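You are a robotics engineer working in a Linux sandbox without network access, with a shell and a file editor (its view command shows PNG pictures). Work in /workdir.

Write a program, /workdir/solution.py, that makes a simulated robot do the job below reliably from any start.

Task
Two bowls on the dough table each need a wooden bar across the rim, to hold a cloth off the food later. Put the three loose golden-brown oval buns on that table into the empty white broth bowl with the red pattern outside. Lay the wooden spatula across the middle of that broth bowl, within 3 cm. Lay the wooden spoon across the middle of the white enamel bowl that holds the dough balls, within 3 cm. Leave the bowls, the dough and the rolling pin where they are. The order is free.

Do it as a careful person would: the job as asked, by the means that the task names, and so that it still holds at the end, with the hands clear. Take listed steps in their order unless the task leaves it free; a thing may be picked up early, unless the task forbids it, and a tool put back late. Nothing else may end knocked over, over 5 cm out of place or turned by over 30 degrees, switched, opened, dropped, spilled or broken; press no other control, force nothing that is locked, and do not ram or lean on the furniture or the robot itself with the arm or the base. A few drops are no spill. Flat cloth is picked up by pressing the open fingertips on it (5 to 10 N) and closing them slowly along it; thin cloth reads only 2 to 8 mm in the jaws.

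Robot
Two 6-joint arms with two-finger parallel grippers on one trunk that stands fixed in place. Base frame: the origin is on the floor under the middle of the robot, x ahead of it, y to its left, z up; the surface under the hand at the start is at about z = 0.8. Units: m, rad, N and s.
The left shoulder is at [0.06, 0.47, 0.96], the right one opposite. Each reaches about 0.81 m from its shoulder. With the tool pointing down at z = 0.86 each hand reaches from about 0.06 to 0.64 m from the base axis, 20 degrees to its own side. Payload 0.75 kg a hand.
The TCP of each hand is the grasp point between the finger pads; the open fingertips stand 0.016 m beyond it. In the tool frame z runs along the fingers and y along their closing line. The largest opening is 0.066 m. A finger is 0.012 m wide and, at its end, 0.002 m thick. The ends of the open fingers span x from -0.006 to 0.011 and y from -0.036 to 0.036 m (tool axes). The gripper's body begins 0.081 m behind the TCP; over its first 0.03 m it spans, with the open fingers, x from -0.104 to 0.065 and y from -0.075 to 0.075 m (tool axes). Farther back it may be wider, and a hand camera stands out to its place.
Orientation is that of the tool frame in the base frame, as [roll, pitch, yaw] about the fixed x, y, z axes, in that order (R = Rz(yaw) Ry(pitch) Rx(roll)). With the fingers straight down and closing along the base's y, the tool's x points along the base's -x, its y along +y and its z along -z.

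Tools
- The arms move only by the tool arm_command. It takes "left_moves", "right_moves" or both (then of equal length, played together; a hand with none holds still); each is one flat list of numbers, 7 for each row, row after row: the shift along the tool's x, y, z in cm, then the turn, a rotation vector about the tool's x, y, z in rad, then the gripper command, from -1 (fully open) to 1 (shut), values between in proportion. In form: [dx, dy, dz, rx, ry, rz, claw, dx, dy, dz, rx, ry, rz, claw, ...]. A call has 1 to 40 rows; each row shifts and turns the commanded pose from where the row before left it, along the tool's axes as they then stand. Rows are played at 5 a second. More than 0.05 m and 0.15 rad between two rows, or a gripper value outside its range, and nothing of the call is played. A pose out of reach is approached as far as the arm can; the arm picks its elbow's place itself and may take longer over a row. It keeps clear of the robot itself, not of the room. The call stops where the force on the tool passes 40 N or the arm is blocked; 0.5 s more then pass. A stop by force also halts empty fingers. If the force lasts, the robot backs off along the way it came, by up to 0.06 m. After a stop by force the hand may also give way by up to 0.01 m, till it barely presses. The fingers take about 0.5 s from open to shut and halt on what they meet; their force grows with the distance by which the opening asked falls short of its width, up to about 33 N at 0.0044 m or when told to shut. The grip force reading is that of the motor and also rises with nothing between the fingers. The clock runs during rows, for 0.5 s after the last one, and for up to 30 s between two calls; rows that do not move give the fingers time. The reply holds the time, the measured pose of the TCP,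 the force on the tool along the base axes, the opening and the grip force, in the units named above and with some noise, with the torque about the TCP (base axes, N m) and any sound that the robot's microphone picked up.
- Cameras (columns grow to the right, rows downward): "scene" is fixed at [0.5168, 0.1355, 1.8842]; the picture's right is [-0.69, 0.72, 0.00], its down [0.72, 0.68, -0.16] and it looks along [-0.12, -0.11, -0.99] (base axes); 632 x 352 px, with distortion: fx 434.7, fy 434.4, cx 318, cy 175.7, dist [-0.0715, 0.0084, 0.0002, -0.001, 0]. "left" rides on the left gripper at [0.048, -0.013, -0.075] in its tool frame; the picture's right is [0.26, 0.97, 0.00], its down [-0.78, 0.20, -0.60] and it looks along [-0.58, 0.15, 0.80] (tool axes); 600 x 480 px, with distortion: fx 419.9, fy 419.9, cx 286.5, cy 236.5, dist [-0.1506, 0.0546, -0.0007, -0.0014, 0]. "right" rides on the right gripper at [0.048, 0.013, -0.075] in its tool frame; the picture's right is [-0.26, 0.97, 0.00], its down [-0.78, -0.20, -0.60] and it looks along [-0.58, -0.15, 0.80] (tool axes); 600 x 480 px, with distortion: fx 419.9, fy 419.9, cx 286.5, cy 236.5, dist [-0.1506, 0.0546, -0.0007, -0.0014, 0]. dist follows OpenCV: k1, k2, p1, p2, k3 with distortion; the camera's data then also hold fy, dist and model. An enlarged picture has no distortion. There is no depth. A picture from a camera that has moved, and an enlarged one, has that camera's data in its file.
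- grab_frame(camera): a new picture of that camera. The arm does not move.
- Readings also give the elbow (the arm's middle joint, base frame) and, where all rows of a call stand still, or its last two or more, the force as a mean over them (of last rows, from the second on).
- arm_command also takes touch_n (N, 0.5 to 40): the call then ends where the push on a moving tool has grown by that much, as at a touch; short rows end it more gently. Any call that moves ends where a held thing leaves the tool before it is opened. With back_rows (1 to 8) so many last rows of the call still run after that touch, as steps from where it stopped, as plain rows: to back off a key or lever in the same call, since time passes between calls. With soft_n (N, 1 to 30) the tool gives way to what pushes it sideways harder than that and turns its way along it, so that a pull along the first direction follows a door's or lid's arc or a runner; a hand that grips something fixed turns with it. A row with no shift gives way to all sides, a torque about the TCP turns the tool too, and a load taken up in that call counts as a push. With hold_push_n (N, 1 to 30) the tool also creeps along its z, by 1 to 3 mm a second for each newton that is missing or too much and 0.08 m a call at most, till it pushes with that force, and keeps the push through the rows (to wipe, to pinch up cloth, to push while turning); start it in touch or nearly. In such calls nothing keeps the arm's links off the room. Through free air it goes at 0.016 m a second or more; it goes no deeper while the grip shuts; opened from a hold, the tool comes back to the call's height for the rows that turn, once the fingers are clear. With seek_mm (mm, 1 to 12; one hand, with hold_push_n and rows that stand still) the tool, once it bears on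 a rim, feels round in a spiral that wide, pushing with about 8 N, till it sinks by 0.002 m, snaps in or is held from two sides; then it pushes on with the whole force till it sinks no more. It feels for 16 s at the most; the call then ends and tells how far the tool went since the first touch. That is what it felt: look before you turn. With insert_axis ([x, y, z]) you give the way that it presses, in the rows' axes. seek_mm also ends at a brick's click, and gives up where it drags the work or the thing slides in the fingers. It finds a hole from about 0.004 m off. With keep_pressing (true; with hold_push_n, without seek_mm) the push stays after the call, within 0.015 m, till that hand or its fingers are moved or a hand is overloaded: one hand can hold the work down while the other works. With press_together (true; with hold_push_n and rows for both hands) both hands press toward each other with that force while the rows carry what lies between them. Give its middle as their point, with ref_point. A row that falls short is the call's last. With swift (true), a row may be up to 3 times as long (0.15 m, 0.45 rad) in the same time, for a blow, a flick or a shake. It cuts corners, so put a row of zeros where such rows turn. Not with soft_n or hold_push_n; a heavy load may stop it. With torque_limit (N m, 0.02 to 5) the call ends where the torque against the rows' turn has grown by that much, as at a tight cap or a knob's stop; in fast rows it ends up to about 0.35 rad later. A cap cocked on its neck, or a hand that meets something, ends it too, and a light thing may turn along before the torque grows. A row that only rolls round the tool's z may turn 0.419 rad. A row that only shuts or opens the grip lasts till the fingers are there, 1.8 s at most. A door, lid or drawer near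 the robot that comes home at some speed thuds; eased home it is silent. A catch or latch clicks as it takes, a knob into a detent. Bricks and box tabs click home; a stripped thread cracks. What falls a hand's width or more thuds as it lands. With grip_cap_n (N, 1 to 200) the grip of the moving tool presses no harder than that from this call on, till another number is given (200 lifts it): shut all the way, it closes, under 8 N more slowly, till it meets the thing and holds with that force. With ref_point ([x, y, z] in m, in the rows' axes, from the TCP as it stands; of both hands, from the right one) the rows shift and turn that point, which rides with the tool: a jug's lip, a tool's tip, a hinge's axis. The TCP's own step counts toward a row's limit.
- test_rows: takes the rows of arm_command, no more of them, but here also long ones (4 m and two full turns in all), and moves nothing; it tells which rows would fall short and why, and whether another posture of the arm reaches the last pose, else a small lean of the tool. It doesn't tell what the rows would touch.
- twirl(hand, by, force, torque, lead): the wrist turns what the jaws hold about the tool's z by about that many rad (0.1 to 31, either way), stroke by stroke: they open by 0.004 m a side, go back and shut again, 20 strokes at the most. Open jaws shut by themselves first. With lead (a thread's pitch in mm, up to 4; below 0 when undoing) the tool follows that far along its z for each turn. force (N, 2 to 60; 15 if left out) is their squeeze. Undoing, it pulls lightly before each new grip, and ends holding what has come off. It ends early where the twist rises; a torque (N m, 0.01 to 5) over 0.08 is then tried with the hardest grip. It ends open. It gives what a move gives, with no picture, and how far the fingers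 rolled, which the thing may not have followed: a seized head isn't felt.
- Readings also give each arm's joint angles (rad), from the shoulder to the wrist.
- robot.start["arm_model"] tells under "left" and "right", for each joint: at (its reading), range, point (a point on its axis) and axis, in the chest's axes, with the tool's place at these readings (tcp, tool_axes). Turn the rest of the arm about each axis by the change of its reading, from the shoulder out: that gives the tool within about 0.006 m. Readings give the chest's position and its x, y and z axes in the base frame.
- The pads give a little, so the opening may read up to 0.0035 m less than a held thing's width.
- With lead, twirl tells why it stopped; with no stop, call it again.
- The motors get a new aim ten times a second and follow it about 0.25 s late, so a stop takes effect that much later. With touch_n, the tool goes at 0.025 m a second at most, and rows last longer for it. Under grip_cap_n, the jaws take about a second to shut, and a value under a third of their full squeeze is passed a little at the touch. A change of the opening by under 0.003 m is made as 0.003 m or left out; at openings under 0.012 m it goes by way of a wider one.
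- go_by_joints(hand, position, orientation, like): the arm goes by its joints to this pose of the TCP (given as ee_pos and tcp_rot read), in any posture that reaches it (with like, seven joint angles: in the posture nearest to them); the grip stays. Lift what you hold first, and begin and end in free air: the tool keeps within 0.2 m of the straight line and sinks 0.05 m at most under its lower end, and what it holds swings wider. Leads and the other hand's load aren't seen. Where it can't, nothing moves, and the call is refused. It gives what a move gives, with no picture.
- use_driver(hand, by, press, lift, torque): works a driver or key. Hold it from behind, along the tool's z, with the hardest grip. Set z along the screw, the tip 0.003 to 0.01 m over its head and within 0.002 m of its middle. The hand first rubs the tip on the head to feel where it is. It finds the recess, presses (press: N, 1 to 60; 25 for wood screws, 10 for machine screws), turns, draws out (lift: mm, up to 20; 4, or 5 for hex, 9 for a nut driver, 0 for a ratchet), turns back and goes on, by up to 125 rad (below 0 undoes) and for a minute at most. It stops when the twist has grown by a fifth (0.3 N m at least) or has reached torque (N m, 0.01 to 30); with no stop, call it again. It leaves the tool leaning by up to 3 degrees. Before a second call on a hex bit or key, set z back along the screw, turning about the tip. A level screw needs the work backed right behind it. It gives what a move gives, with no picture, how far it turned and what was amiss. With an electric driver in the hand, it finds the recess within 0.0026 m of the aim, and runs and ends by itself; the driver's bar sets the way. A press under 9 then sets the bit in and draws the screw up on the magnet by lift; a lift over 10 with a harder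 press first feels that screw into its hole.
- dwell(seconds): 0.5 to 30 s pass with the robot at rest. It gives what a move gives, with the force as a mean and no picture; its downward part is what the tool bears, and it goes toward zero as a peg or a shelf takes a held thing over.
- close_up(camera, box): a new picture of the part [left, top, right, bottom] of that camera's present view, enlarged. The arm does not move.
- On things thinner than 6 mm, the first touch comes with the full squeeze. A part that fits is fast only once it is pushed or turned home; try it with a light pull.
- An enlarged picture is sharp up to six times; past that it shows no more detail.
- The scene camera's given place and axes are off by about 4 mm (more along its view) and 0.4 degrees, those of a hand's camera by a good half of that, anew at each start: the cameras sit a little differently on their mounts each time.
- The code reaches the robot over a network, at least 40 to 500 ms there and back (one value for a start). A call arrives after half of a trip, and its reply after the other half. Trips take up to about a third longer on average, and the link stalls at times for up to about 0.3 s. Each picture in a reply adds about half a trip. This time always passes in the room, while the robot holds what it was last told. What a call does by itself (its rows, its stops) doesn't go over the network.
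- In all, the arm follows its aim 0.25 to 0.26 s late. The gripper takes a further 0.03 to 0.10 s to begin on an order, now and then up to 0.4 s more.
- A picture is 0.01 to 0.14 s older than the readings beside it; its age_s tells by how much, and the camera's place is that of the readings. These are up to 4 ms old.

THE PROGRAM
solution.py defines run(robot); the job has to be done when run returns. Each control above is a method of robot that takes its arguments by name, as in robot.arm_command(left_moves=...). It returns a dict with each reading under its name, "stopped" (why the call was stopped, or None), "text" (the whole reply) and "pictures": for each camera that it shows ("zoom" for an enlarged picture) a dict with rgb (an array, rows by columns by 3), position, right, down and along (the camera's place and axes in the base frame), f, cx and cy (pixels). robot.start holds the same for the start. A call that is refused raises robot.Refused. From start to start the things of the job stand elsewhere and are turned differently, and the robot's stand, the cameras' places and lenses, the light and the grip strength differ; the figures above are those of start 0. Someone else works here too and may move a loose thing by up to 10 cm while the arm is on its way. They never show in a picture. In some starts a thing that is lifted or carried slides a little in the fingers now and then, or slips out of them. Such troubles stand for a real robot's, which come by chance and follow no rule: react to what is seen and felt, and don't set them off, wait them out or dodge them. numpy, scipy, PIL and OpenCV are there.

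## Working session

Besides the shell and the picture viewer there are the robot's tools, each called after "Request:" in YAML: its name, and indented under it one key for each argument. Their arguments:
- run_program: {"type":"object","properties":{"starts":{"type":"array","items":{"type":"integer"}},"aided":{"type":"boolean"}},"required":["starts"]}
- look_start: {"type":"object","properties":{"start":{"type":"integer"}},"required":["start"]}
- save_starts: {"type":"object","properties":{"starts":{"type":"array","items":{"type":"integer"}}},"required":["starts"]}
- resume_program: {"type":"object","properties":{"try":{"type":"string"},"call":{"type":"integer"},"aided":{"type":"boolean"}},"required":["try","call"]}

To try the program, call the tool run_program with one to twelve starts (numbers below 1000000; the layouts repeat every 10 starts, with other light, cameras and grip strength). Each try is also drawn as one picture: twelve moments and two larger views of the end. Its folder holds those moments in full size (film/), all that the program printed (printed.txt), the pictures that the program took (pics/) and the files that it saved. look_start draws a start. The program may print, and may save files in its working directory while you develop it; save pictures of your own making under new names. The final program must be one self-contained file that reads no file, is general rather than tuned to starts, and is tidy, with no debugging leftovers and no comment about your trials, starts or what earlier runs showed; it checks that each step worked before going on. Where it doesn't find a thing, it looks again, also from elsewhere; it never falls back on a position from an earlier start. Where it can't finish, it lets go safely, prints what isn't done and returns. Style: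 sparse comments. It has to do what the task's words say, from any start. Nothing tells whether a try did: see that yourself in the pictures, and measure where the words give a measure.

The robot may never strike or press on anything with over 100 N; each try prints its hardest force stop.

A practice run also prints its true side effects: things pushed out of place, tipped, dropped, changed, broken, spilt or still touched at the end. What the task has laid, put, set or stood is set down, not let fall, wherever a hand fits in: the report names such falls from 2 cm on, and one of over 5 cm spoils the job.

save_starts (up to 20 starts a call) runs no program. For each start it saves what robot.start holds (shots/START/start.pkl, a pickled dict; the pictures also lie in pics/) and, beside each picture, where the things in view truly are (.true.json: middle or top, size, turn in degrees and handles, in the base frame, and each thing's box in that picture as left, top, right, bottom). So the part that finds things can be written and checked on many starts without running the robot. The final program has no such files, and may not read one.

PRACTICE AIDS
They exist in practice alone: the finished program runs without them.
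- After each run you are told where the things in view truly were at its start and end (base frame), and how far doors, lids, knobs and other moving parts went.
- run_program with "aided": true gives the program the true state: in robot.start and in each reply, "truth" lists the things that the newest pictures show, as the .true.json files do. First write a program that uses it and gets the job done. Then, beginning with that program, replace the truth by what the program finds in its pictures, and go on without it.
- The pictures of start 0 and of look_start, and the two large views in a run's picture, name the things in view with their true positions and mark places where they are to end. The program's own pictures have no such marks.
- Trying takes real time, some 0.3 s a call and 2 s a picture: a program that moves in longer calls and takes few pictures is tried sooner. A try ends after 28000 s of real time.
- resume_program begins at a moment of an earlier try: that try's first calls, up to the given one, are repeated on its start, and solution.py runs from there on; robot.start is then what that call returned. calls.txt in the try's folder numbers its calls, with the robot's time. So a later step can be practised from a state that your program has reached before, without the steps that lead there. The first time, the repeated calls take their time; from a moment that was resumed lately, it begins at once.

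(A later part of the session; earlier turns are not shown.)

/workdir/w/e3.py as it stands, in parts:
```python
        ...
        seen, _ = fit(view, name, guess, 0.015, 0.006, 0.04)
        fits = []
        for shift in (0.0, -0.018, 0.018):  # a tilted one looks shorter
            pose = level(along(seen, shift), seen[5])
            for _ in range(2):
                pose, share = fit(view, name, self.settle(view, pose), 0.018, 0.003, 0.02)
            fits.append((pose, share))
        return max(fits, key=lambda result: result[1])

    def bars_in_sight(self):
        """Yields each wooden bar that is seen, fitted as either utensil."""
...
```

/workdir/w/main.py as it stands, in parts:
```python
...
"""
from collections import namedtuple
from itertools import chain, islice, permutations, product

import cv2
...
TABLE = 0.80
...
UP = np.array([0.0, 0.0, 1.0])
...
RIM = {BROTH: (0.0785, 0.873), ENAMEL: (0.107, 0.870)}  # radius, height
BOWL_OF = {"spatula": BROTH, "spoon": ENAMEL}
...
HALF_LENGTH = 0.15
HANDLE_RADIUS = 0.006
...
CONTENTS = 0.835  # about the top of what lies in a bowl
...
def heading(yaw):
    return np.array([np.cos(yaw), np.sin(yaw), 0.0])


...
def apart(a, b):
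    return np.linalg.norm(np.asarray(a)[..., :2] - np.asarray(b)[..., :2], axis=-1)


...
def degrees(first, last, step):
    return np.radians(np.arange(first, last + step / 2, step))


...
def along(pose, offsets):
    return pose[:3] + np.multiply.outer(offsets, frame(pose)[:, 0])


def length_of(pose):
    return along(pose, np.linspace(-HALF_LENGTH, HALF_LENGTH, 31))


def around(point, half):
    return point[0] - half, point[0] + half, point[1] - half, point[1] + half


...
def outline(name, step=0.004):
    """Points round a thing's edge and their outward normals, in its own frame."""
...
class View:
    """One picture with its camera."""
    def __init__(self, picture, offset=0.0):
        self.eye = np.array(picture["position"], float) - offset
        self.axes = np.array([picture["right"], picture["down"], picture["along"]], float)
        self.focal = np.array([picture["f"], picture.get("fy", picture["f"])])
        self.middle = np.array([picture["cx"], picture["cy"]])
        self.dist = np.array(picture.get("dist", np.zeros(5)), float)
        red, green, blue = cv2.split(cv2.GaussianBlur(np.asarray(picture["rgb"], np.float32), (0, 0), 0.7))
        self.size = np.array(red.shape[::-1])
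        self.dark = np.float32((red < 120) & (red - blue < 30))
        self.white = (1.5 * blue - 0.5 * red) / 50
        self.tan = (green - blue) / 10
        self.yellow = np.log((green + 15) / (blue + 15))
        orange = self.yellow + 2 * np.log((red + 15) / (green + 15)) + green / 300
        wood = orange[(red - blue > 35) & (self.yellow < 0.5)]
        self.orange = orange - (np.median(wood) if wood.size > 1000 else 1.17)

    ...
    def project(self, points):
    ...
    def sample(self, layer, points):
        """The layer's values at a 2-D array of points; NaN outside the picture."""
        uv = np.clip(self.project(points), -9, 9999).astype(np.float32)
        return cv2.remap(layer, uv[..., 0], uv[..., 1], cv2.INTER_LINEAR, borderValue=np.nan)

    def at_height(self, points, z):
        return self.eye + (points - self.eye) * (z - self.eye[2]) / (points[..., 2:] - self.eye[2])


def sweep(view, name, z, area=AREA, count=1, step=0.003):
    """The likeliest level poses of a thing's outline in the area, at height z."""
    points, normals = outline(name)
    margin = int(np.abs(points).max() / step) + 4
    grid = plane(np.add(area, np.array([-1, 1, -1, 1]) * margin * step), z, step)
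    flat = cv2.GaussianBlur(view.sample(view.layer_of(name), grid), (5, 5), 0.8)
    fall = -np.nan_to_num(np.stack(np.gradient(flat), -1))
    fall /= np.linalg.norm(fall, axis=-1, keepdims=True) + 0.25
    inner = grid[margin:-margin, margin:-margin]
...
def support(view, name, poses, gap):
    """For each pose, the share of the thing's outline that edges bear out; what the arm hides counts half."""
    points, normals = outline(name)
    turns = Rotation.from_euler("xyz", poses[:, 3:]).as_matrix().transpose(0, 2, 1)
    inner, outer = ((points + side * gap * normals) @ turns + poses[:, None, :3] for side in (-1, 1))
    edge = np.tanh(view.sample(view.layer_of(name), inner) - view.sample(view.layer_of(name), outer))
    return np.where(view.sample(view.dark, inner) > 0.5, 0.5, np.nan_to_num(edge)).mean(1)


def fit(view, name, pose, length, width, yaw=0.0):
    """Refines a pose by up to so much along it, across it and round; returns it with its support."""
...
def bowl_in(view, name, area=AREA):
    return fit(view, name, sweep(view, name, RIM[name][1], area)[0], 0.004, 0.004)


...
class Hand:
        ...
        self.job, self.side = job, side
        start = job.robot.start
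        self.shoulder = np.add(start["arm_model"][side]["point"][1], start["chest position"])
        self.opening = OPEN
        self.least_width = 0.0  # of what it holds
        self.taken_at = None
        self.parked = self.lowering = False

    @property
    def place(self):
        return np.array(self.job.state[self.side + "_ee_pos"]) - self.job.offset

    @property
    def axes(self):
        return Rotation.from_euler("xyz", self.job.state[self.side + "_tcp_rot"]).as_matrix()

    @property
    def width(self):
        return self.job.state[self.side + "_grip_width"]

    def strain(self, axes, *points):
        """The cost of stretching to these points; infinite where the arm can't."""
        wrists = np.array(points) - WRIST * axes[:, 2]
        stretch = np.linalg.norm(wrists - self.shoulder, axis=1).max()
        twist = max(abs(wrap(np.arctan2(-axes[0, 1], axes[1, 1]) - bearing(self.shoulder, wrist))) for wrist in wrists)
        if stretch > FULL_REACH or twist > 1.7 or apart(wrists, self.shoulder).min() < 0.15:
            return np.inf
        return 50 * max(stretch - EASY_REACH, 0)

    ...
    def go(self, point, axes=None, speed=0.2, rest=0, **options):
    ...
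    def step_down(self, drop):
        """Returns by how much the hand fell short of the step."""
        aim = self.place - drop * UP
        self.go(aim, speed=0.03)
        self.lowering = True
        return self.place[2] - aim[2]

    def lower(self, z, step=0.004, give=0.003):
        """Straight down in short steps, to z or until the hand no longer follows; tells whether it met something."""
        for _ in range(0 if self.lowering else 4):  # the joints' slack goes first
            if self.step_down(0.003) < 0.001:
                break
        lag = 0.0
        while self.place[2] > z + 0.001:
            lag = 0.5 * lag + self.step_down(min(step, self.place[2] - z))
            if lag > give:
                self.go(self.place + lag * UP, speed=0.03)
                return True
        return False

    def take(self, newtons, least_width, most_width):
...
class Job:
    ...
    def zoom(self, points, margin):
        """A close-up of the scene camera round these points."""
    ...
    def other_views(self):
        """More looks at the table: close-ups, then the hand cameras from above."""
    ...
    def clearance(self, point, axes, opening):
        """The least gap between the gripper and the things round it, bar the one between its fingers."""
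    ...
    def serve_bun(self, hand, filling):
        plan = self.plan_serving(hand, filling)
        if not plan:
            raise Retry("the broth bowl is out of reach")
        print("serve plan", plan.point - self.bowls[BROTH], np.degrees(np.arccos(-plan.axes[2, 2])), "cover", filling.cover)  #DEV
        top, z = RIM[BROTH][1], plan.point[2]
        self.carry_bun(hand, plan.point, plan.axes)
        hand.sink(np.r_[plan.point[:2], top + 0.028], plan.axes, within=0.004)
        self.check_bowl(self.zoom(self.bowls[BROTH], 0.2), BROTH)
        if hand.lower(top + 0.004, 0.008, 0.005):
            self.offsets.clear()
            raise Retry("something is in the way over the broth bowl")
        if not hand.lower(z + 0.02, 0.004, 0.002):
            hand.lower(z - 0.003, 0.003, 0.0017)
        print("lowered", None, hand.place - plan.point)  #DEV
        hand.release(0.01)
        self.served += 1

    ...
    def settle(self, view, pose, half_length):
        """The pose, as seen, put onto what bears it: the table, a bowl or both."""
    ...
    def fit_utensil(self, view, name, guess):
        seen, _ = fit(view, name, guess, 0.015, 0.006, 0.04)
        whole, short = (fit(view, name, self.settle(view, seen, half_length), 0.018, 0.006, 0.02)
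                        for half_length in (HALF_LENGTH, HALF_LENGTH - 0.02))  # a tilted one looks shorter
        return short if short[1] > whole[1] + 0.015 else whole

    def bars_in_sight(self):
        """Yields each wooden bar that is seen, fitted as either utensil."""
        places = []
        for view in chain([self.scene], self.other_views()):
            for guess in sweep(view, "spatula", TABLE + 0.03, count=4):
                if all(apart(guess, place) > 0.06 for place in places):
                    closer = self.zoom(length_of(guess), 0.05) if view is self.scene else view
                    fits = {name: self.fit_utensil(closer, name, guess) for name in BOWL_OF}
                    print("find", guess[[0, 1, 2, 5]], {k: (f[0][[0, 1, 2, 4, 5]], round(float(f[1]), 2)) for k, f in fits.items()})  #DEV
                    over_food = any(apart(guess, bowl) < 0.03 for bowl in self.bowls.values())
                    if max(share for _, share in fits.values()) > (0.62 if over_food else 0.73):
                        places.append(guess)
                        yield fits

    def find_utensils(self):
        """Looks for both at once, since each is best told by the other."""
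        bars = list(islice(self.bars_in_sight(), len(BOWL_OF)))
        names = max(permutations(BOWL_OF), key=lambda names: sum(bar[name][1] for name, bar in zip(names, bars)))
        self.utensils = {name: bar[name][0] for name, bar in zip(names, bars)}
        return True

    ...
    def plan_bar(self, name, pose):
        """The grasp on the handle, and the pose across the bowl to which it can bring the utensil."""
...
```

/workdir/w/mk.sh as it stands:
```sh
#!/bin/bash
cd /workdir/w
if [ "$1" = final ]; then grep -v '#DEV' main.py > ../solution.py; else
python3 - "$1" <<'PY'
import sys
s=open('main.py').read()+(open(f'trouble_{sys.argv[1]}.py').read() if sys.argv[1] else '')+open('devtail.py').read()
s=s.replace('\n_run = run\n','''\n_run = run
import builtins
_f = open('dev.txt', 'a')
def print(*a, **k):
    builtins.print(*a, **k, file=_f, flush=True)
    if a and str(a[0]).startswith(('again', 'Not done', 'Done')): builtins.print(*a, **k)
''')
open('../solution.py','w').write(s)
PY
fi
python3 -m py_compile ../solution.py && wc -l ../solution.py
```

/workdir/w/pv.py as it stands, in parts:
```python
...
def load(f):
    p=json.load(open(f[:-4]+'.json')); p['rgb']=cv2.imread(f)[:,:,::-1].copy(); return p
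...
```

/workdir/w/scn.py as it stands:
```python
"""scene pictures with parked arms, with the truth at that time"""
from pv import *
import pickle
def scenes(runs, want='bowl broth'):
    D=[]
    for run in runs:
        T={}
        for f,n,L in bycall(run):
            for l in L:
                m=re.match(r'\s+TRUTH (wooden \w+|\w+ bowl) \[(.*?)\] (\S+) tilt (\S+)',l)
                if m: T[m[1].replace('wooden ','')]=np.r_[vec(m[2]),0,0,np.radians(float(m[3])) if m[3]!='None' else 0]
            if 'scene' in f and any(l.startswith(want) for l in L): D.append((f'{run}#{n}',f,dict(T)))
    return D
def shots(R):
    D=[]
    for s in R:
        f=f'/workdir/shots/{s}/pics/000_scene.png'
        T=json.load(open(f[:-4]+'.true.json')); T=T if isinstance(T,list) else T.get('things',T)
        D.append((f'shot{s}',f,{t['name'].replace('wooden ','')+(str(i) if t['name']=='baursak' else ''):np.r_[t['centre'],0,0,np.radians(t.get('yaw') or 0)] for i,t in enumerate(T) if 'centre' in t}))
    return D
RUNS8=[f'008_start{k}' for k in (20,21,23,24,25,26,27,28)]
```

View /tmp/a.png

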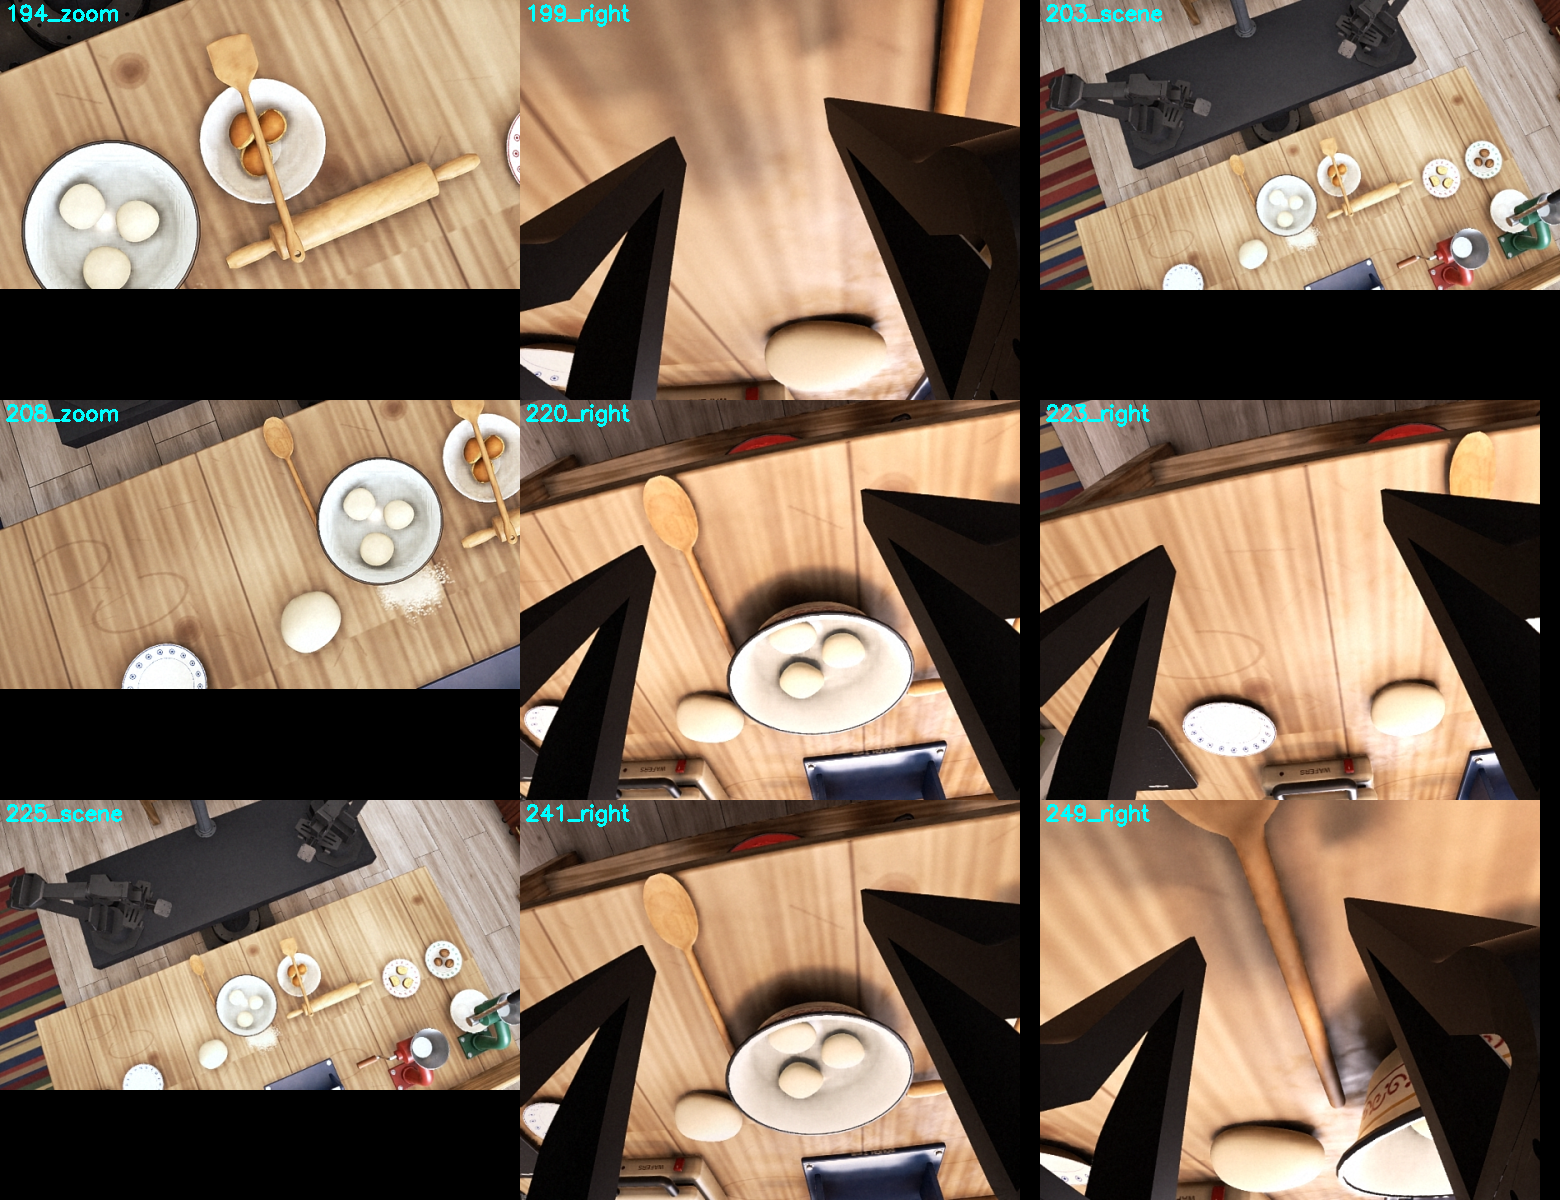

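```bash
cd /workdir/w && python3 - <<'E'
s=open('main.py').read()
def sub(a,b):
    global s
    assert s.count(a)==1,(s.count(a),a)
    s=s.replace(a,b)
sub("from collections import namedtuple\n","from collections import namedtuple\nfrom copy import copy\n")
sub("self.dark = np.float32(","self.hidden = np.float32(")
sub("view.sample(view.dark, inner)","view.sample(view.hidden, inner)")
sub("what the arm hides counts half","what is hidden counts half")
sub('''        return self.eye + (points - self.eye) * (z - self.eye[2]) / (points[..., 2:] - self.eye[2])
''','''        return self.eye + (points - self.eye) * (z - self.eye[2]) / (points[..., 2:] - self.eye[2])

    def behind(self, bowls):
        """The same view, in which these bowls hide things as the arms do."""
        view = copy(self)
        view.hidden = self.hidden.copy()
        for name, middle in bowls.items():
            rim = np.clip(self.project(middle + 1.03 * outline(name)[0]), -9999, 9999)
            cv2.fillPoly(view.hidden, [np.int32(rim)], 1.0)
        return view
''')
sub('''        whole, short = (fit(view, name, self.settle(view, seen, half_length), 0.018, 0.006, 0.02)
                        for half_length in (HALF_LENGTH, HALF_LENGTH - 0.02))  # a tilted one looks shorter
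        return short if short[1] > whole[1] + 0.015 else whole
''','''        fits = []
        for half_length in (HALF_LENGTH, HALF_LENGTH - 0.02):  # a tilted one looks shorter
            pose = self.settle(view, seen, half_length)
            beside = {bowl: middle for bowl, middle in self.bowls.items()
                      if pose[2] < TABLE + 0.01 and apart(length_of(pose), middle).min() > 0.5 * RIM[bowl][0]}
            fits.append(fit(view.behind(beside), name, pose, 0.018, 0.006, 0.02))
        whole, short = fits
        return short if short[1] > whole[1] + 0.015 else whole
''')
open('main.py','w').write(s)
E
cat > t32.py <<'E'
from pv import *
import importlib.util,sys
def mod(f):
    sp=importlib.util.spec_from_file_location(f[:-3],f); m=importlib.util.module_from_spec(sp); sp.loader.exec_module(m); return m
OLD=mod('main_v14.py')
def job(m,scene):
    j=m.Job.__new__(m.Job); j.bowls={n:m.bowl_in(scene,n)[0][:3] for n in m.RIM}; return j
def show(run,scene,zooms,extra):
    R=f'/workdir/runs/{run}/pics/'
    for m in (OLD,M):
        sc=m.View(load(R+scene+'_scene.png')); j=job(m,sc); print(run,m.__name__)
        G=m.sweep(sc,'spatula',.83,count=4)
        for g,z in zip(G,zooms):
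            v=m.View(load(R+f'{z}_zoom.png'))
            print('  scene',g[[0,1,5]],[(n,f[0][[0,1,2,5]],round(float(f[1]),2)) for n in m.BOWL_OF for f in [j.fit_utensil(v,n,g)]])
        for e in extra:
            v=m.View(load(R+e+'.png'))
            for g in m.sweep(v,'spatula',.83,count=4):
                print('  ',e,g[[0,1,5]],[(n,f[0][[0,1,2,5]],round(float(f[1]),2)) for n in m.BOWL_OF for f in [j.fit_utensil(v,n,g)]])
show('014_start316','203',[204,205,206,207],['208_zoom','220_right'])
show('014_start315','211',[212,213,214,215],['218_zoom','221_left'])
E
python3 t32.py
```

```text
014_start316 main_v14
  scene [0.5    0.104  3.0543] [('spatula', array([0.51  , 0.0983, 0.879 , 3.0521]), 0.88), ('spoon', array([0.508 , 0.0988, 0.879 , 3.0499]), 0.63)]
  scene [0.614  0.215  4.6688] [('spatula', array([0.6169, 0.2402, 0.806 , 4.6421]), 0.46), ('spoon', array([0.6146, 0.2178, 0.806 , 4.631 ]), 0.42)]
  scene [0.617  0.104  4.7997] [('spatula', array([0.6196, 0.0952, 0.806 , 4.7819]), 0.42), ('spoon', array([0.6193, 0.0956, 0.806 , 4.7797]), 0.44)]
  scene [ 0.431  -0.232   3.1416] [('spatula', array([ 0.4227, -0.2319,  0.806 ,  3.1794]), 0.52), ('spoon', array([ 0.4189, -0.2332,  0.806 ,  3.1883]), 0.72)]
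   208_zoom [0.509  0.104  3.0543] [('spatula', array([0.5096, 0.0982, 0.879 , 3.0521]), 0.69), ('spoon', array([0.5037, 0.0983, 0.879 , 3.0654]), 0.59)]
   208_zoom [ 0.431  -0.232   3.1416] [('spatula', array([ 0.4254, -0.232 ,  0.806 ,  3.166 ]), 0.52), ('spoon', array([ 0.4192, -0.2335,  0.806 ,  3.186 ]), 0.69)]
   208_zoom [0.596  0.095  3.0107] [('spatula', array([0.586 , 0.091 , 0.8758, 3.0574]), 0.48), ('spoon', array([0.5778, 0.0922, 0.8786, 2.9929]), 0.49)]
   208_zoom [ 0.341  -0.238   3.2289] [('spatula', array([ 0.3374, -0.2399,  0.806 ,  3.2289]), 0.37), ('spoon', array([ 0.3721, -0.2344,  0.806 ,  3.1733]), 0.47)]
   220_right [0.494  0.005  0.3054] [('spatula', array([0.5286, 0.018 , 0.806 , 0.3299]), 0.51), ('spoon', array([0.5281, 0.0177, 0.806 , 0.3077]), 0.52)]
   220_right [ 0.41  -0.022  3.447] [('spatula', array([ 0.4167, -0.0188,  0.806 ,  3.4537]), 0.49), ('spoon', array([ 0.4109, -0.0206,  0.806 ,  3.4715]), 0.47)]
   220_right [ 0.488  -0.496   5.1924] [('spatula', array([ 0.518 , -0.541 ,  0.806 ,  5.2012]), 0.5), ('spoon', array([ 0.5207, -0.5438,  0.806 ,  5.2079]), 0.49)]
   220_right [ 0.449  -0.418   5.3669] [('spatula', array([ 0.4559, -0.4234,  0.806 ,  5.3936]), 0.59), ('spoon', array([ 0.4476, -0.4139,  0.806 ,  5.3713]), 0.61)]
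014_start316 main
  scene [0.5    0.104  3.0543] [('spatula', array([0.51  , 0.0983, 0.879 , 3.0521]), 0.88), ('spoon', array([0.508 , 0.0988, 0.879 , 3.0499]), 0.63)]
  scene [0.614  0.215  4.6688] [('spatula', array([0.6165, 0.2399, 0.806 , 4.6354]), 0.49), ('spoon', array([0.6146, 0.2178, 0.806 , 4.631 ]), 0.42)]
  scene [0.617  0.104  4.7997] [('spatula', array([0.6205, 0.0829, 0.806 , 4.7841]), 0.47), ('spoon', array([0.6193, 0.0956, 0.806 , 4.7797]), 0.44)]
  scene [ 0.431  -0.232   3.1416] [('spatula', array([ 0.4203, -0.2314,  0.806 ,  3.1971]), 0.58), ('spoon', array([ 0.4195, -0.2325,  0.806 ,  3.2038]), 0.84)]
   208_zoom [0.509  0.104  3.0543] [('spatula', array([0.5096, 0.0982, 0.879 , 3.0521]), 0.69), ('spoon', array([0.5037, 0.0983, 0.879 , 3.0654]), 0.59)]
   208_zoom [ 0.431  -0.232   3.1416] [('spatula', array([ 0.4235, -0.233 ,  0.806 ,  3.2216]), 0.63), ('spoon', array([ 0.4182, -0.2329,  0.806 ,  3.2016]), 0.81)]
   208_zoom [0.596  0.095  3.0107] [('spatula', array([0.586 , 0.091 , 0.8758, 3.0574]), 0.48), ('spoon', array([0.5778, 0.0922, 0.8786, 2.9929]), 0.49)]
   208_zoom [ 0.341  -0.238   3.2289] [('spatula', array([ 0.3582, -0.2362,  0.806 ,  3.2044]), 0.42), ('spoon', array([ 0.3728, -0.235 ,  0.806 ,  3.2022]), 0.5)]
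   220_right [0.494  0.005  0.3054] [('spatula', array([0.5286, 0.018 , 0.806 , 0.3299]), 0.51), ('spoon', array([0.5281, 0.0177, 0.806 , 0.3077]), 0.52)]
   220_right [ 0.41  -0.022  3.447] [('spatula', array([ 0.4167, -0.0188,  0.806 ,  3.4537]), 0.49), ('spoon', array([ 0.4109, -0.0206,  0.806 ,  3.4715]), 0.47)]
   220_right [ 0.488  -0.496   5.1924] [('spatula', array([ 0.518 , -0.541 ,  0.806 ,  5.2012]), 0.5), ('spoon', array([ 0.5207, -0.5438,  0.806 ,  5.2079]), 0.49)]
   220_right [ 0.449  -0.418   5.3669] [('spatula', array([ 0.4559, -0.4234,  0.806 ,  5.3936]), 0.59), ('spoon', array([ 0.4476, -0.4139,  0.806 ,  5.3713]), 0.61)]
014_start315 main_v14
  scene [ 0.542  -0.058   3.2289] [('spatula', array([ 0.5439, -0.0617,  0.876 ,  3.2111]), 0.67), ('spoon', array([ 0.5411, -0.0629,  0.876 ,  3.2377]), 0.99)]
  scene [ 0.623  -0.052   0.0873] [('spatula', array([ 0.5979, -0.0572,  0.8672,  0.065 ]), 0.67), ('spoon', array([ 0.6247, -0.0532,  0.8723,  0.0873]), 0.72)]
  scene [ 0.44   -0.076   3.3161] [('spatula', array([ 0.455 , -0.0723,  0.87  ,  3.285 ]), 0.42), ('spoon', array([ 0.4553, -0.0727,  0.87  ,  3.2895]), 0.45)]
  scene [ 0.698  -0.046   0.0436] [('spatula', array([ 0.6878, -0.0488,  0.8581,  0.1036]), 0.52), ('spoon', array([ 0.6941, -0.0465,  0.8558,  0.1347]), 0.59)]
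   218_zoom [0.449  0.242  3.3598] [('spatula', array([0.4462, 0.2518, 0.806 , 3.362 ]), 0.55), ('spoon', array([0.4333, 0.2492, 0.806 , 3.362 ]), 0.39)]
   218_zoom [0.623  0.272  4.6251] [('spatula', array([0.623, 0.278, 0.806, 4.634]), 0.32), ('spoon', array([0.6204, 0.276 , 0.806 , 4.6118]), 0.29)]
   218_zoom [0.509 0.266 0.   ] [('spatula', array([0.5113, 0.2757, 0.806 , 0.0044]), 0.32), ('spoon', array([ 0.5156,  0.2755,  0.806 , -0.0111]), 0.25)]
   218_zoom [0.302  0.095  1.5708] [('spatula', array([0.2934, 0.105 , 0.806 , 1.5752]), 0.34), ('spoon', array([0.2942, 0.1057, 0.806 , 1.5486]), 0.36)]
   221_left [0.413  0.266  3.3598] [('spatula', array([0.4344, 0.2784, 0.806 , 3.3753]), 0.85), ('spoon', array([0.4242, 0.2752, 0.806 , 3.3798]), 0.69)]
   221_left [0.491  0.284  0.2182] [('spatula', array([0.5175, 0.2978, 0.806 , 0.2248]), 0.54), ('spoon', array([0.5302, 0.3008, 0.806 , 0.2359]), 0.59)]
   221_left [0.494  0.521  1.0472] [('spatula', array([0.5204, 0.5576, 0.806 , 1.0539]), 0.45), ('spoon', array([0.5247, 0.5672, 0.806 , 1.065 ]), 0.47)]
   221_left [ 0.794 -0.076  6.065] [('spatula', array([ 0.7293, -0.0523,  0.8585,  6.0584]), 0.57), ('spoon', array([ 0.7234, -0.0524,  0.8566,  6.0272]), 0.62)]
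014_start315 main
  scene [ 0.542  -0.058   3.2289] [('spatula', array([ 0.5439, -0.0617,  0.876 ,  3.2111]), 0.67), ('spoon', array([ 0.5411, -0.0629,  0.876 ,  3.2377]), 0.99)]
  scene [ 0.623  -0.052   0.0873] [('spatula', array([ 0.5979, -0.0572,  0.8672,  0.065 ]), 0.67), ('spoon', array([ 0.6247, -0.0532,  0.8723,  0.0873]), 0.72)]
  scene [ 0.44   -0.076   3.3161] [('spatula', array([ 0.455 , -0.0723,  0.87  ,  3.285 ]), 0.42), ('spoon', array([ 0.4553, -0.0727,  0.87  ,  3.2895]), 0.45)]
  scene [ 0.698  -0.046   0.0436] [('spatula', array([ 0.6878, -0.0488,  0.8581,  0.1036]), 0.52), ('spoon', array([ 0.6941, -0.0465,  0.8558,  0.1347]), 0.59)]
   218_zoom [0.449  0.242  3.3598] [('spatula', array([0.4461, 0.2522, 0.806 , 3.362 ]), 0.73), ('spoon', array([0.4339, 0.2494, 0.806 , 3.3642]), 0.58)]
   218_zoom [0.623  0.272  4.6251] [('spatula', array([0.6231, 0.2787, 0.806 , 4.6296]), 0.32), ('spoon', array([0.6204, 0.276 , 0.806 , 4.6118]), 0.29)]
   218_zoom [0.509 0.266 0.   ] [('spatula', array([0.5113, 0.2761, 0.806 , 0.0044]), 0.3), ('spoon', array([0.511 , 0.2768, 0.806 , 0.0089]), 0.23)]
   218_zoom [0.302  0.095  1.5708] [('spatula', array([0.2934, 0.105 , 0.806 , 1.5752]), 0.34), ('spoon', array([0.2942, 0.1057, 0.806 , 1.5486]), 0.36)]
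   221_left [0.413  0.266  3.3598] [('spatula', array([0.4344, 0.2784, 0.806 , 3.3753]), 0.85), ('spoon', array([0.4242, 0.2752, 0.806 , 3.3798]), 0.69)]
   221_left [0.491  0.284  0.2182] [('spatula', array([0.5175, 0.2978, 0.806 , 0.2248]), 0.54), ('spoon', array([0.5302, 0.3008, 0.806 , 0.2359]), 0.59)]
   221_left [0.494  0.521  1.0472] [('spatula', array([0.5204, 0.5576, 0.806 , 1.0539]), 0.45), ('spoon', array([0.5247, 0.5672, 0.806 , 1.065 ]), 0.47)]
   221_left [ 0.794 -0.076  6.065] [('spatula', array([ 0.7293, -0.0523,  0.8585,  6.0584]), 0.57), ('spoon', array([ 0.7234, -0.0524,  0.8566,  6.0272]), 0.62)]
```

```bash
cd /workdir/w && python3 - <<'E'
s=open('main.py').read()
def sub(a,b):
    global s
    assert s.count(a)==1,(s.count(a),a)
    s=s.replace(a,b)
a=s.index("    def bars_in_sight(self):"); b=s.index("    def find_utensils(self):")
s=s[:a]+'''    def bars_in_sight(self):
        """Yields each wooden bar that is seen, fitted as either utensil."""
        found = []
        for view in chain([self.scene], self.other_views()):
            z = TABLE + (0.03 if view is self.scene else HANDLE_RADIUS)
            for guess in chain(*zip(*[sweep(view, name, z, count=4) for name in BOWL_OF])):
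                if any(same_bar(guess, other) for other in found):
                    continue
                closer = self.zoom(length_of(guess), 0.05) if view is self.scene else view
                fits = {name: self.fit_utensil(closer, name, guess) for name in BOWL_OF}
                print("find", guess[[0, 1, 2, 5]], {k: (f[0][[0, 1, 2, 4, 5]], round(float(f[1]), 2)) for k, f in fits.items()})  #DEV
                pose, share = max(fits.values(), key=lambda fitted: fitted[1])
                over_food = pose[2] > CONTENTS and any(apart(pose, bowl) < 0.03 for bowl in self.bowls.values())
                if share > (0.62 if over_food else 0.73) and not any(same_bar(pose, other) for other in found):
                    found.append(pose)
                    yield fits

'''+s[b:]
sub('''def around(point, half):''','''def same_bar(a, b):
    return apart(a, b) < 0.06 or np.mean(apart(length_of(a)[:, None], length_of(b)).min(1) < 0.03) > 0.3


def around(point, half):''')
sub('''    def strain(self, axes, *points):''','''    @property
    def push(self):
        return self.job.state[self.side + "_contact_force"][2]

    def strain(self, axes, *points):''')
sub('''            lag = 0.5 * lag + self.step_down(min(step, self.place[2] - z))
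            if lag > give:
                self.go(self.place + lag * UP, speed=0.03)
                return True
        return False
''','''            before = self.push
            lag = 0.5 * lag + self.step_down(min(step, self.place[2] - z))
            if lag > give or (before > 3 and self.push > before + 5):
                self.ease_off()
                return True
        return False

    def ease_off(self):
        """Takes the push off what the hand has met; the joints' slack keeps it from rising."""
        for _ in range(4):
            self.go(self.place + 0.003 * UP, speed=0.03)
            if self.push < 4:
                return
''')
open('main.py','w').write(s)
E
cat > t33.py <<'E'
from pv import *
from itertools import chain
import glob,os
# sweep ranks and scores in every wide view that was taken while looking for a utensil
for run,scene,extra in [('014_start316','203',['203_scene','208_zoom','220_right','241_right','213_left']),('014_start315','211',['211_scene','218_zoom','221_left','251_left','177_left'])]:
    R=f'/workdir/runs/{run}/pics/'
    sc=M.View(load(R+scene+'_scene.png')); j=M.Job.__new__(M.Job); j.bowls={n:M.bowl_in(sc,n)[0][:3] for n in M.RIM}
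    for e in extra:
        v=M.View(load(R+e+'.png')); z=.83 if 'scene' in e else .806
        print(run,e)
        for g in chain(*zip(*[M.sweep(v,n,z,count=4) for n in M.BOWL_OF])):
            print('    ',g[[0,1,5]],[(n,f[0][[0,1,2,5]],round(float(f[1]),2)) for n in M.BOWL_OF for f in [j.fit_utensil(v,n,g)]])
E
python3 t33.py | awk '{ if ($0 ~ /start/ || $0 ~ /0\.[6-9][0-9]?\)/) print; else print "     -" }' | cut -c1-190
```

```text
014_start316 203_scene
     -
     -
     -
     [ 0.422  -0.235   3.1416] [('spatula', array([ 0.4241, -0.2332,  0.806 ,  3.166 ]), 0.49), ('spoon', array([ 0.4179, -0.2335,  0.806 ,  3.1905]), 0.63)]
     -
     -
     [ 0.431  -0.232   3.1416] [('spatula', array([ 0.4241, -0.2332,  0.806 ,  3.166 ]), 0.49), ('spoon', array([ 0.4179, -0.2335,  0.806 ,  3.1905]), 0.63)]
     -
014_start316 208_zoom
     [0.5    0.107  3.0543] [('spatula', array([0.5096, 0.0982, 0.879 , 3.0521]), 0.69), ('spoon', array([0.5036, 0.0984, 0.879 , 3.0654]), 0.59)]
     [0.491  0.11   3.0543] [('spatula', array([0.5101, 0.098 , 0.879 , 3.0521]), 0.69), ('spoon', array([0.5044, 0.0985, 0.879 , 3.061 ]), 0.59)]
     -
     [ 0.416  -0.235   3.1852] [('spatula', array([ 0.4235, -0.2311,  0.806 ,  3.1941]), 0.59), ('spoon', array([ 0.4195, -0.2322,  0.806 ,  3.2097]), 0.81)]
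     [ 0.425  -0.235   3.1416] [('spatula', array([ 0.423 , -0.231 ,  0.806 ,  3.1927]), 0.6), ('spoon', array([ 0.4195, -0.2322,  0.806 ,  3.2105]), 0.81)]
     -
     -
     -
014_start316 220_right
     -
     [ 0.41   -0.223   3.1416] [('spatula', array([ 0.4113, -0.22  ,  0.806 ,  3.126 ]), 0.63), ('spoon', array([ 0.4097, -0.2207,  0.806 ,  3.1549]), 0.83)]
     -
     -
     -
     [ 0.455  -0.424   5.3233] [('spatula', array([ 0.454 , -0.4218,  0.806 ,  5.3966]), 0.59), ('spoon', array([ 0.453 , -0.4221,  0.806 ,  5.2721]), 0.62)]
     [ 0.413  -0.22    3.1852] [('spatula', array([ 0.4114, -0.22  ,  0.806 ,  3.1252]), 0.63), ('spoon', array([ 0.4097, -0.2208,  0.806 ,  3.1563]), 0.83)]
     -
014_start316 241_right
     [ 0.413  -0.223   3.1852] [('spatula', array([ 0.4116, -0.2221,  0.806 ,  3.1741]), 0.58), ('spoon', array([ 0.4103, -0.2215,  0.806 ,  3.1519]), 0.82)]
     [ 0.41   -0.223   3.1416] [('spatula', array([ 0.4123, -0.2207,  0.806 ,  3.126 ]), 0.62), ('spoon', array([ 0.4107, -0.2217,  0.806 ,  3.1505]), 0.82)]
     -
     -
     -
     [ 0.458  -0.424   5.3233] [('spatula', array([ 0.4573, -0.422 ,  0.806 ,  5.3966]), 0.6), ('spoon', array([ 0.4546, -0.4195,  0.806 ,  5.2633]), 0.62)]
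     [ 0.473  -0.442   5.3669] [('spatula', array([ 0.4572, -0.4218,  0.806 ,  5.3958]), 0.6), ('spoon', array([ 0.4513, -0.4149,  0.806 ,  5.3802]), 0.61)]
     -
014_start316 213_left
     -
     -
     -
     -
     -
     -
     -
     -
014_start315 211_scene
     [ 0.542  -0.058   3.2289] [('spatula', array([ 0.5423, -0.0623,  0.876 ,  3.2333]), 0.71), ('spoon', array([ 0.5397, -0.0628,  0.876 ,  3.2377]), 0.86)]
     [ 0.536  -0.058   3.2289] [('spatula', array([ 0.5419, -0.0621,  0.876 ,  3.2333]), 0.71), ('spoon', array([ 0.5398, -0.0629,  0.876 ,  3.2377]), 0.87)]
     [ 0.623  -0.052   0.0873] [('spatula', array([ 0.6013, -0.0566,  0.8676,  0.0628]), 0.6), ('spoon', array([ 0.6265, -0.0542,  0.8727,  0.0739]), 0.63)]
     [ 0.629  -0.049   0.0873] [('spatula', array([ 0.6019, -0.0568,  0.8677,  0.0628]), 0.6), ('spoon', array([ 0.6267, -0.0541,  0.8727,  0.0762]), 0.63)]
     -
     -
     -
     -
014_start315 218_zoom
     [0.446  0.254  3.3598] [('spatula', array([0.4461, 0.252 , 0.806 , 3.362 ]), 0.73), ('spoon', array([0.4337, 0.2492, 0.806 , 3.3664]), 0.58)]
     [0.434  0.251  3.3598] [('spatula', array([0.4461, 0.252 , 0.806 , 3.362 ]), 0.73), ('spoon', array([0.4337, 0.2492, 0.806 , 3.3642]), 0.58)]
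     -
     -
     -
     -
     -
     -
014_start315 221_left
     [0.434  0.278  3.3598] [('spatula', array([0.4342, 0.2784, 0.806 , 3.3753]), 0.85), ('spoon', array([0.4241, 0.275 , 0.806 , 3.3864]), 0.68)]
     [0.431  0.278  3.3598] [('spatula', array([0.4343, 0.2784, 0.806 , 3.3753]), 0.85), ('spoon', array([0.4244, 0.2755, 0.806 , 3.3798]), 0.69)]
     -
     -
     -
     -
     -
     -
014_start315 251_left
     [0.434  0.281  3.3598] [('spatula', array([0.434, 0.281, 0.806, 3.362]), 0.88), ('spoon', array([0.4243, 0.2785, 0.806 , 3.3686]), 0.73)]
     [0.431  0.281  3.3598] [('spatula', array([0.4341, 0.281 , 0.806 , 3.362 ]), 0.88), ('spoon', array([0.4244, 0.2784, 0.806 , 3.3686]), 0.73)]
     -
     -
     -
     -
     -
     -
014_start315 177_left
     [0.434  0.278  3.3598] [('spatula', array([0.4342, 0.2787, 0.806 , 3.3753]), 0.88), ('spoon', array([0.4246, 0.2756, 0.806 , 3.3798]), 0.7)]
     [0.431  0.278  3.3598] [('spatula', array([0.4343, 0.2787, 0.806 , 3.3753]), 0.88), ('spoon', array([0.4246, 0.2759, 0.806 , 3.3798]), 0.7)]
     [0.524  0.299  0.2182] [('spatula', array([0.5277, 0.2995, 0.806 , 0.2137]), 0.55), ('spoon', array([0.5319, 0.3018, 0.806 , 0.2382]), 0.62)]
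     [0.536  0.305  0.2618] [('spatula', array([0.5189, 0.2981, 0.806 , 0.2218]), 0.56), ('spoon', array([0.5289, 0.3008, 0.806 , 0.2351]), 0.62)]
     -
     -
     -
     -
```

```bash
cd /workdir/w && cat > t34.py <<'E'
# how often would a utensil moved by 5-10 cm leave no plan, or one that scrapes a bowl
from scn import *
import sys
from multiprocessing import Pool
class R: pass
def one(s):
    rng=np.random.default_rng(s); out=[]
    n,f,T=shots([s])[0]
    r=R(); r.start=pickle.load(open(f'/workdir/shots/{s}/start.pkl','rb')); j=M.Job(r)
    j.bowls={b:np.r_[T[b][:2],M.RIM[b][1]] for b in M.RIM}
    for name in M.BOWL_OF:
        k=0
        while k<40:
            p=T[name].copy(); p[2]=.806; p[:3]+=rng.uniform(.05,.1)*M.heading(rng.uniform(0,7)); p[5]+=np.radians(rng.uniform(-25,25))
            L=M.length_of(p)
            if any(M.apart(L,m).min()<M.RIM[b][0]+.008 for b,m in j.bowls.items()) or p[0]<.36: continue
            k+=1
            j.utensils={name:p}
            plan=j.plan_bar(name,p)
            c=np.nan if not plan else j.clearance(M.along(p,getattr(plan,'grasp',M.GRASP))-.011*plan.axes[:,2],plan.axes,.045)
            out.append((s,name,p[0],p[1],np.degrees(p[5]),c))
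    return out
with Pool(4) as P: O=sum(P.map(one,range(10)),[])
c=np.array([o[-1] for o in O]); print(len(O),'no plan',np.isnan(c).sum(),'<0',(c<0).sum(),'<5mm',(c<.005).sum(),'<-8mm',(c<-.008).sum())
for o in O:
    if not o[-1]>0.002: print(o[:2],np.round(o[2:],3))
E
nproc; time python3 t34.py
```

```text
2
800 no plan 0 <0 4 <5mm 9 <-8mm 0
(5, 'spatula') [   0.513    0.279 -179.234   -0.001]
(5, 'spoon') [  0.518  -0.214 169.697  -0.001]
(5, 'spoon') [  0.506  -0.178 175.491   0.001]
(5, 'spoon') [  0.527  -0.236 158.391   0.001]
(5, 'spoon') [  0.524  -0.202 181.204  -0.   ]
(6, 'spoon') [  0.493  -0.268 157.134   0.001]
(9, 'spoon') [  0.538  -0.189 166.149  -0.001]
real	0m31.747s
user	1m1.914s
sys	0m0.172s
```

```bash
cd /workdir/w && python3 - <<'E'
s=open('main.py').read()
a='''            if lag > give or (before > 3 and self.push > before + 5):
'''
assert a in s
s=s.replace(a,'''            if lag > (give / 2 if self.push > max(before, 3) + 5 else give):
''')
s=s.replace('np.degrees(np.arccos(-plan.axes[2, 2]))','np.degrees(np.arccos(min(1, -plan.axes[2, 2])))')
open('main.py','w').write(s)
E
./mk.sh
```

```text
896 ../solution.py
```

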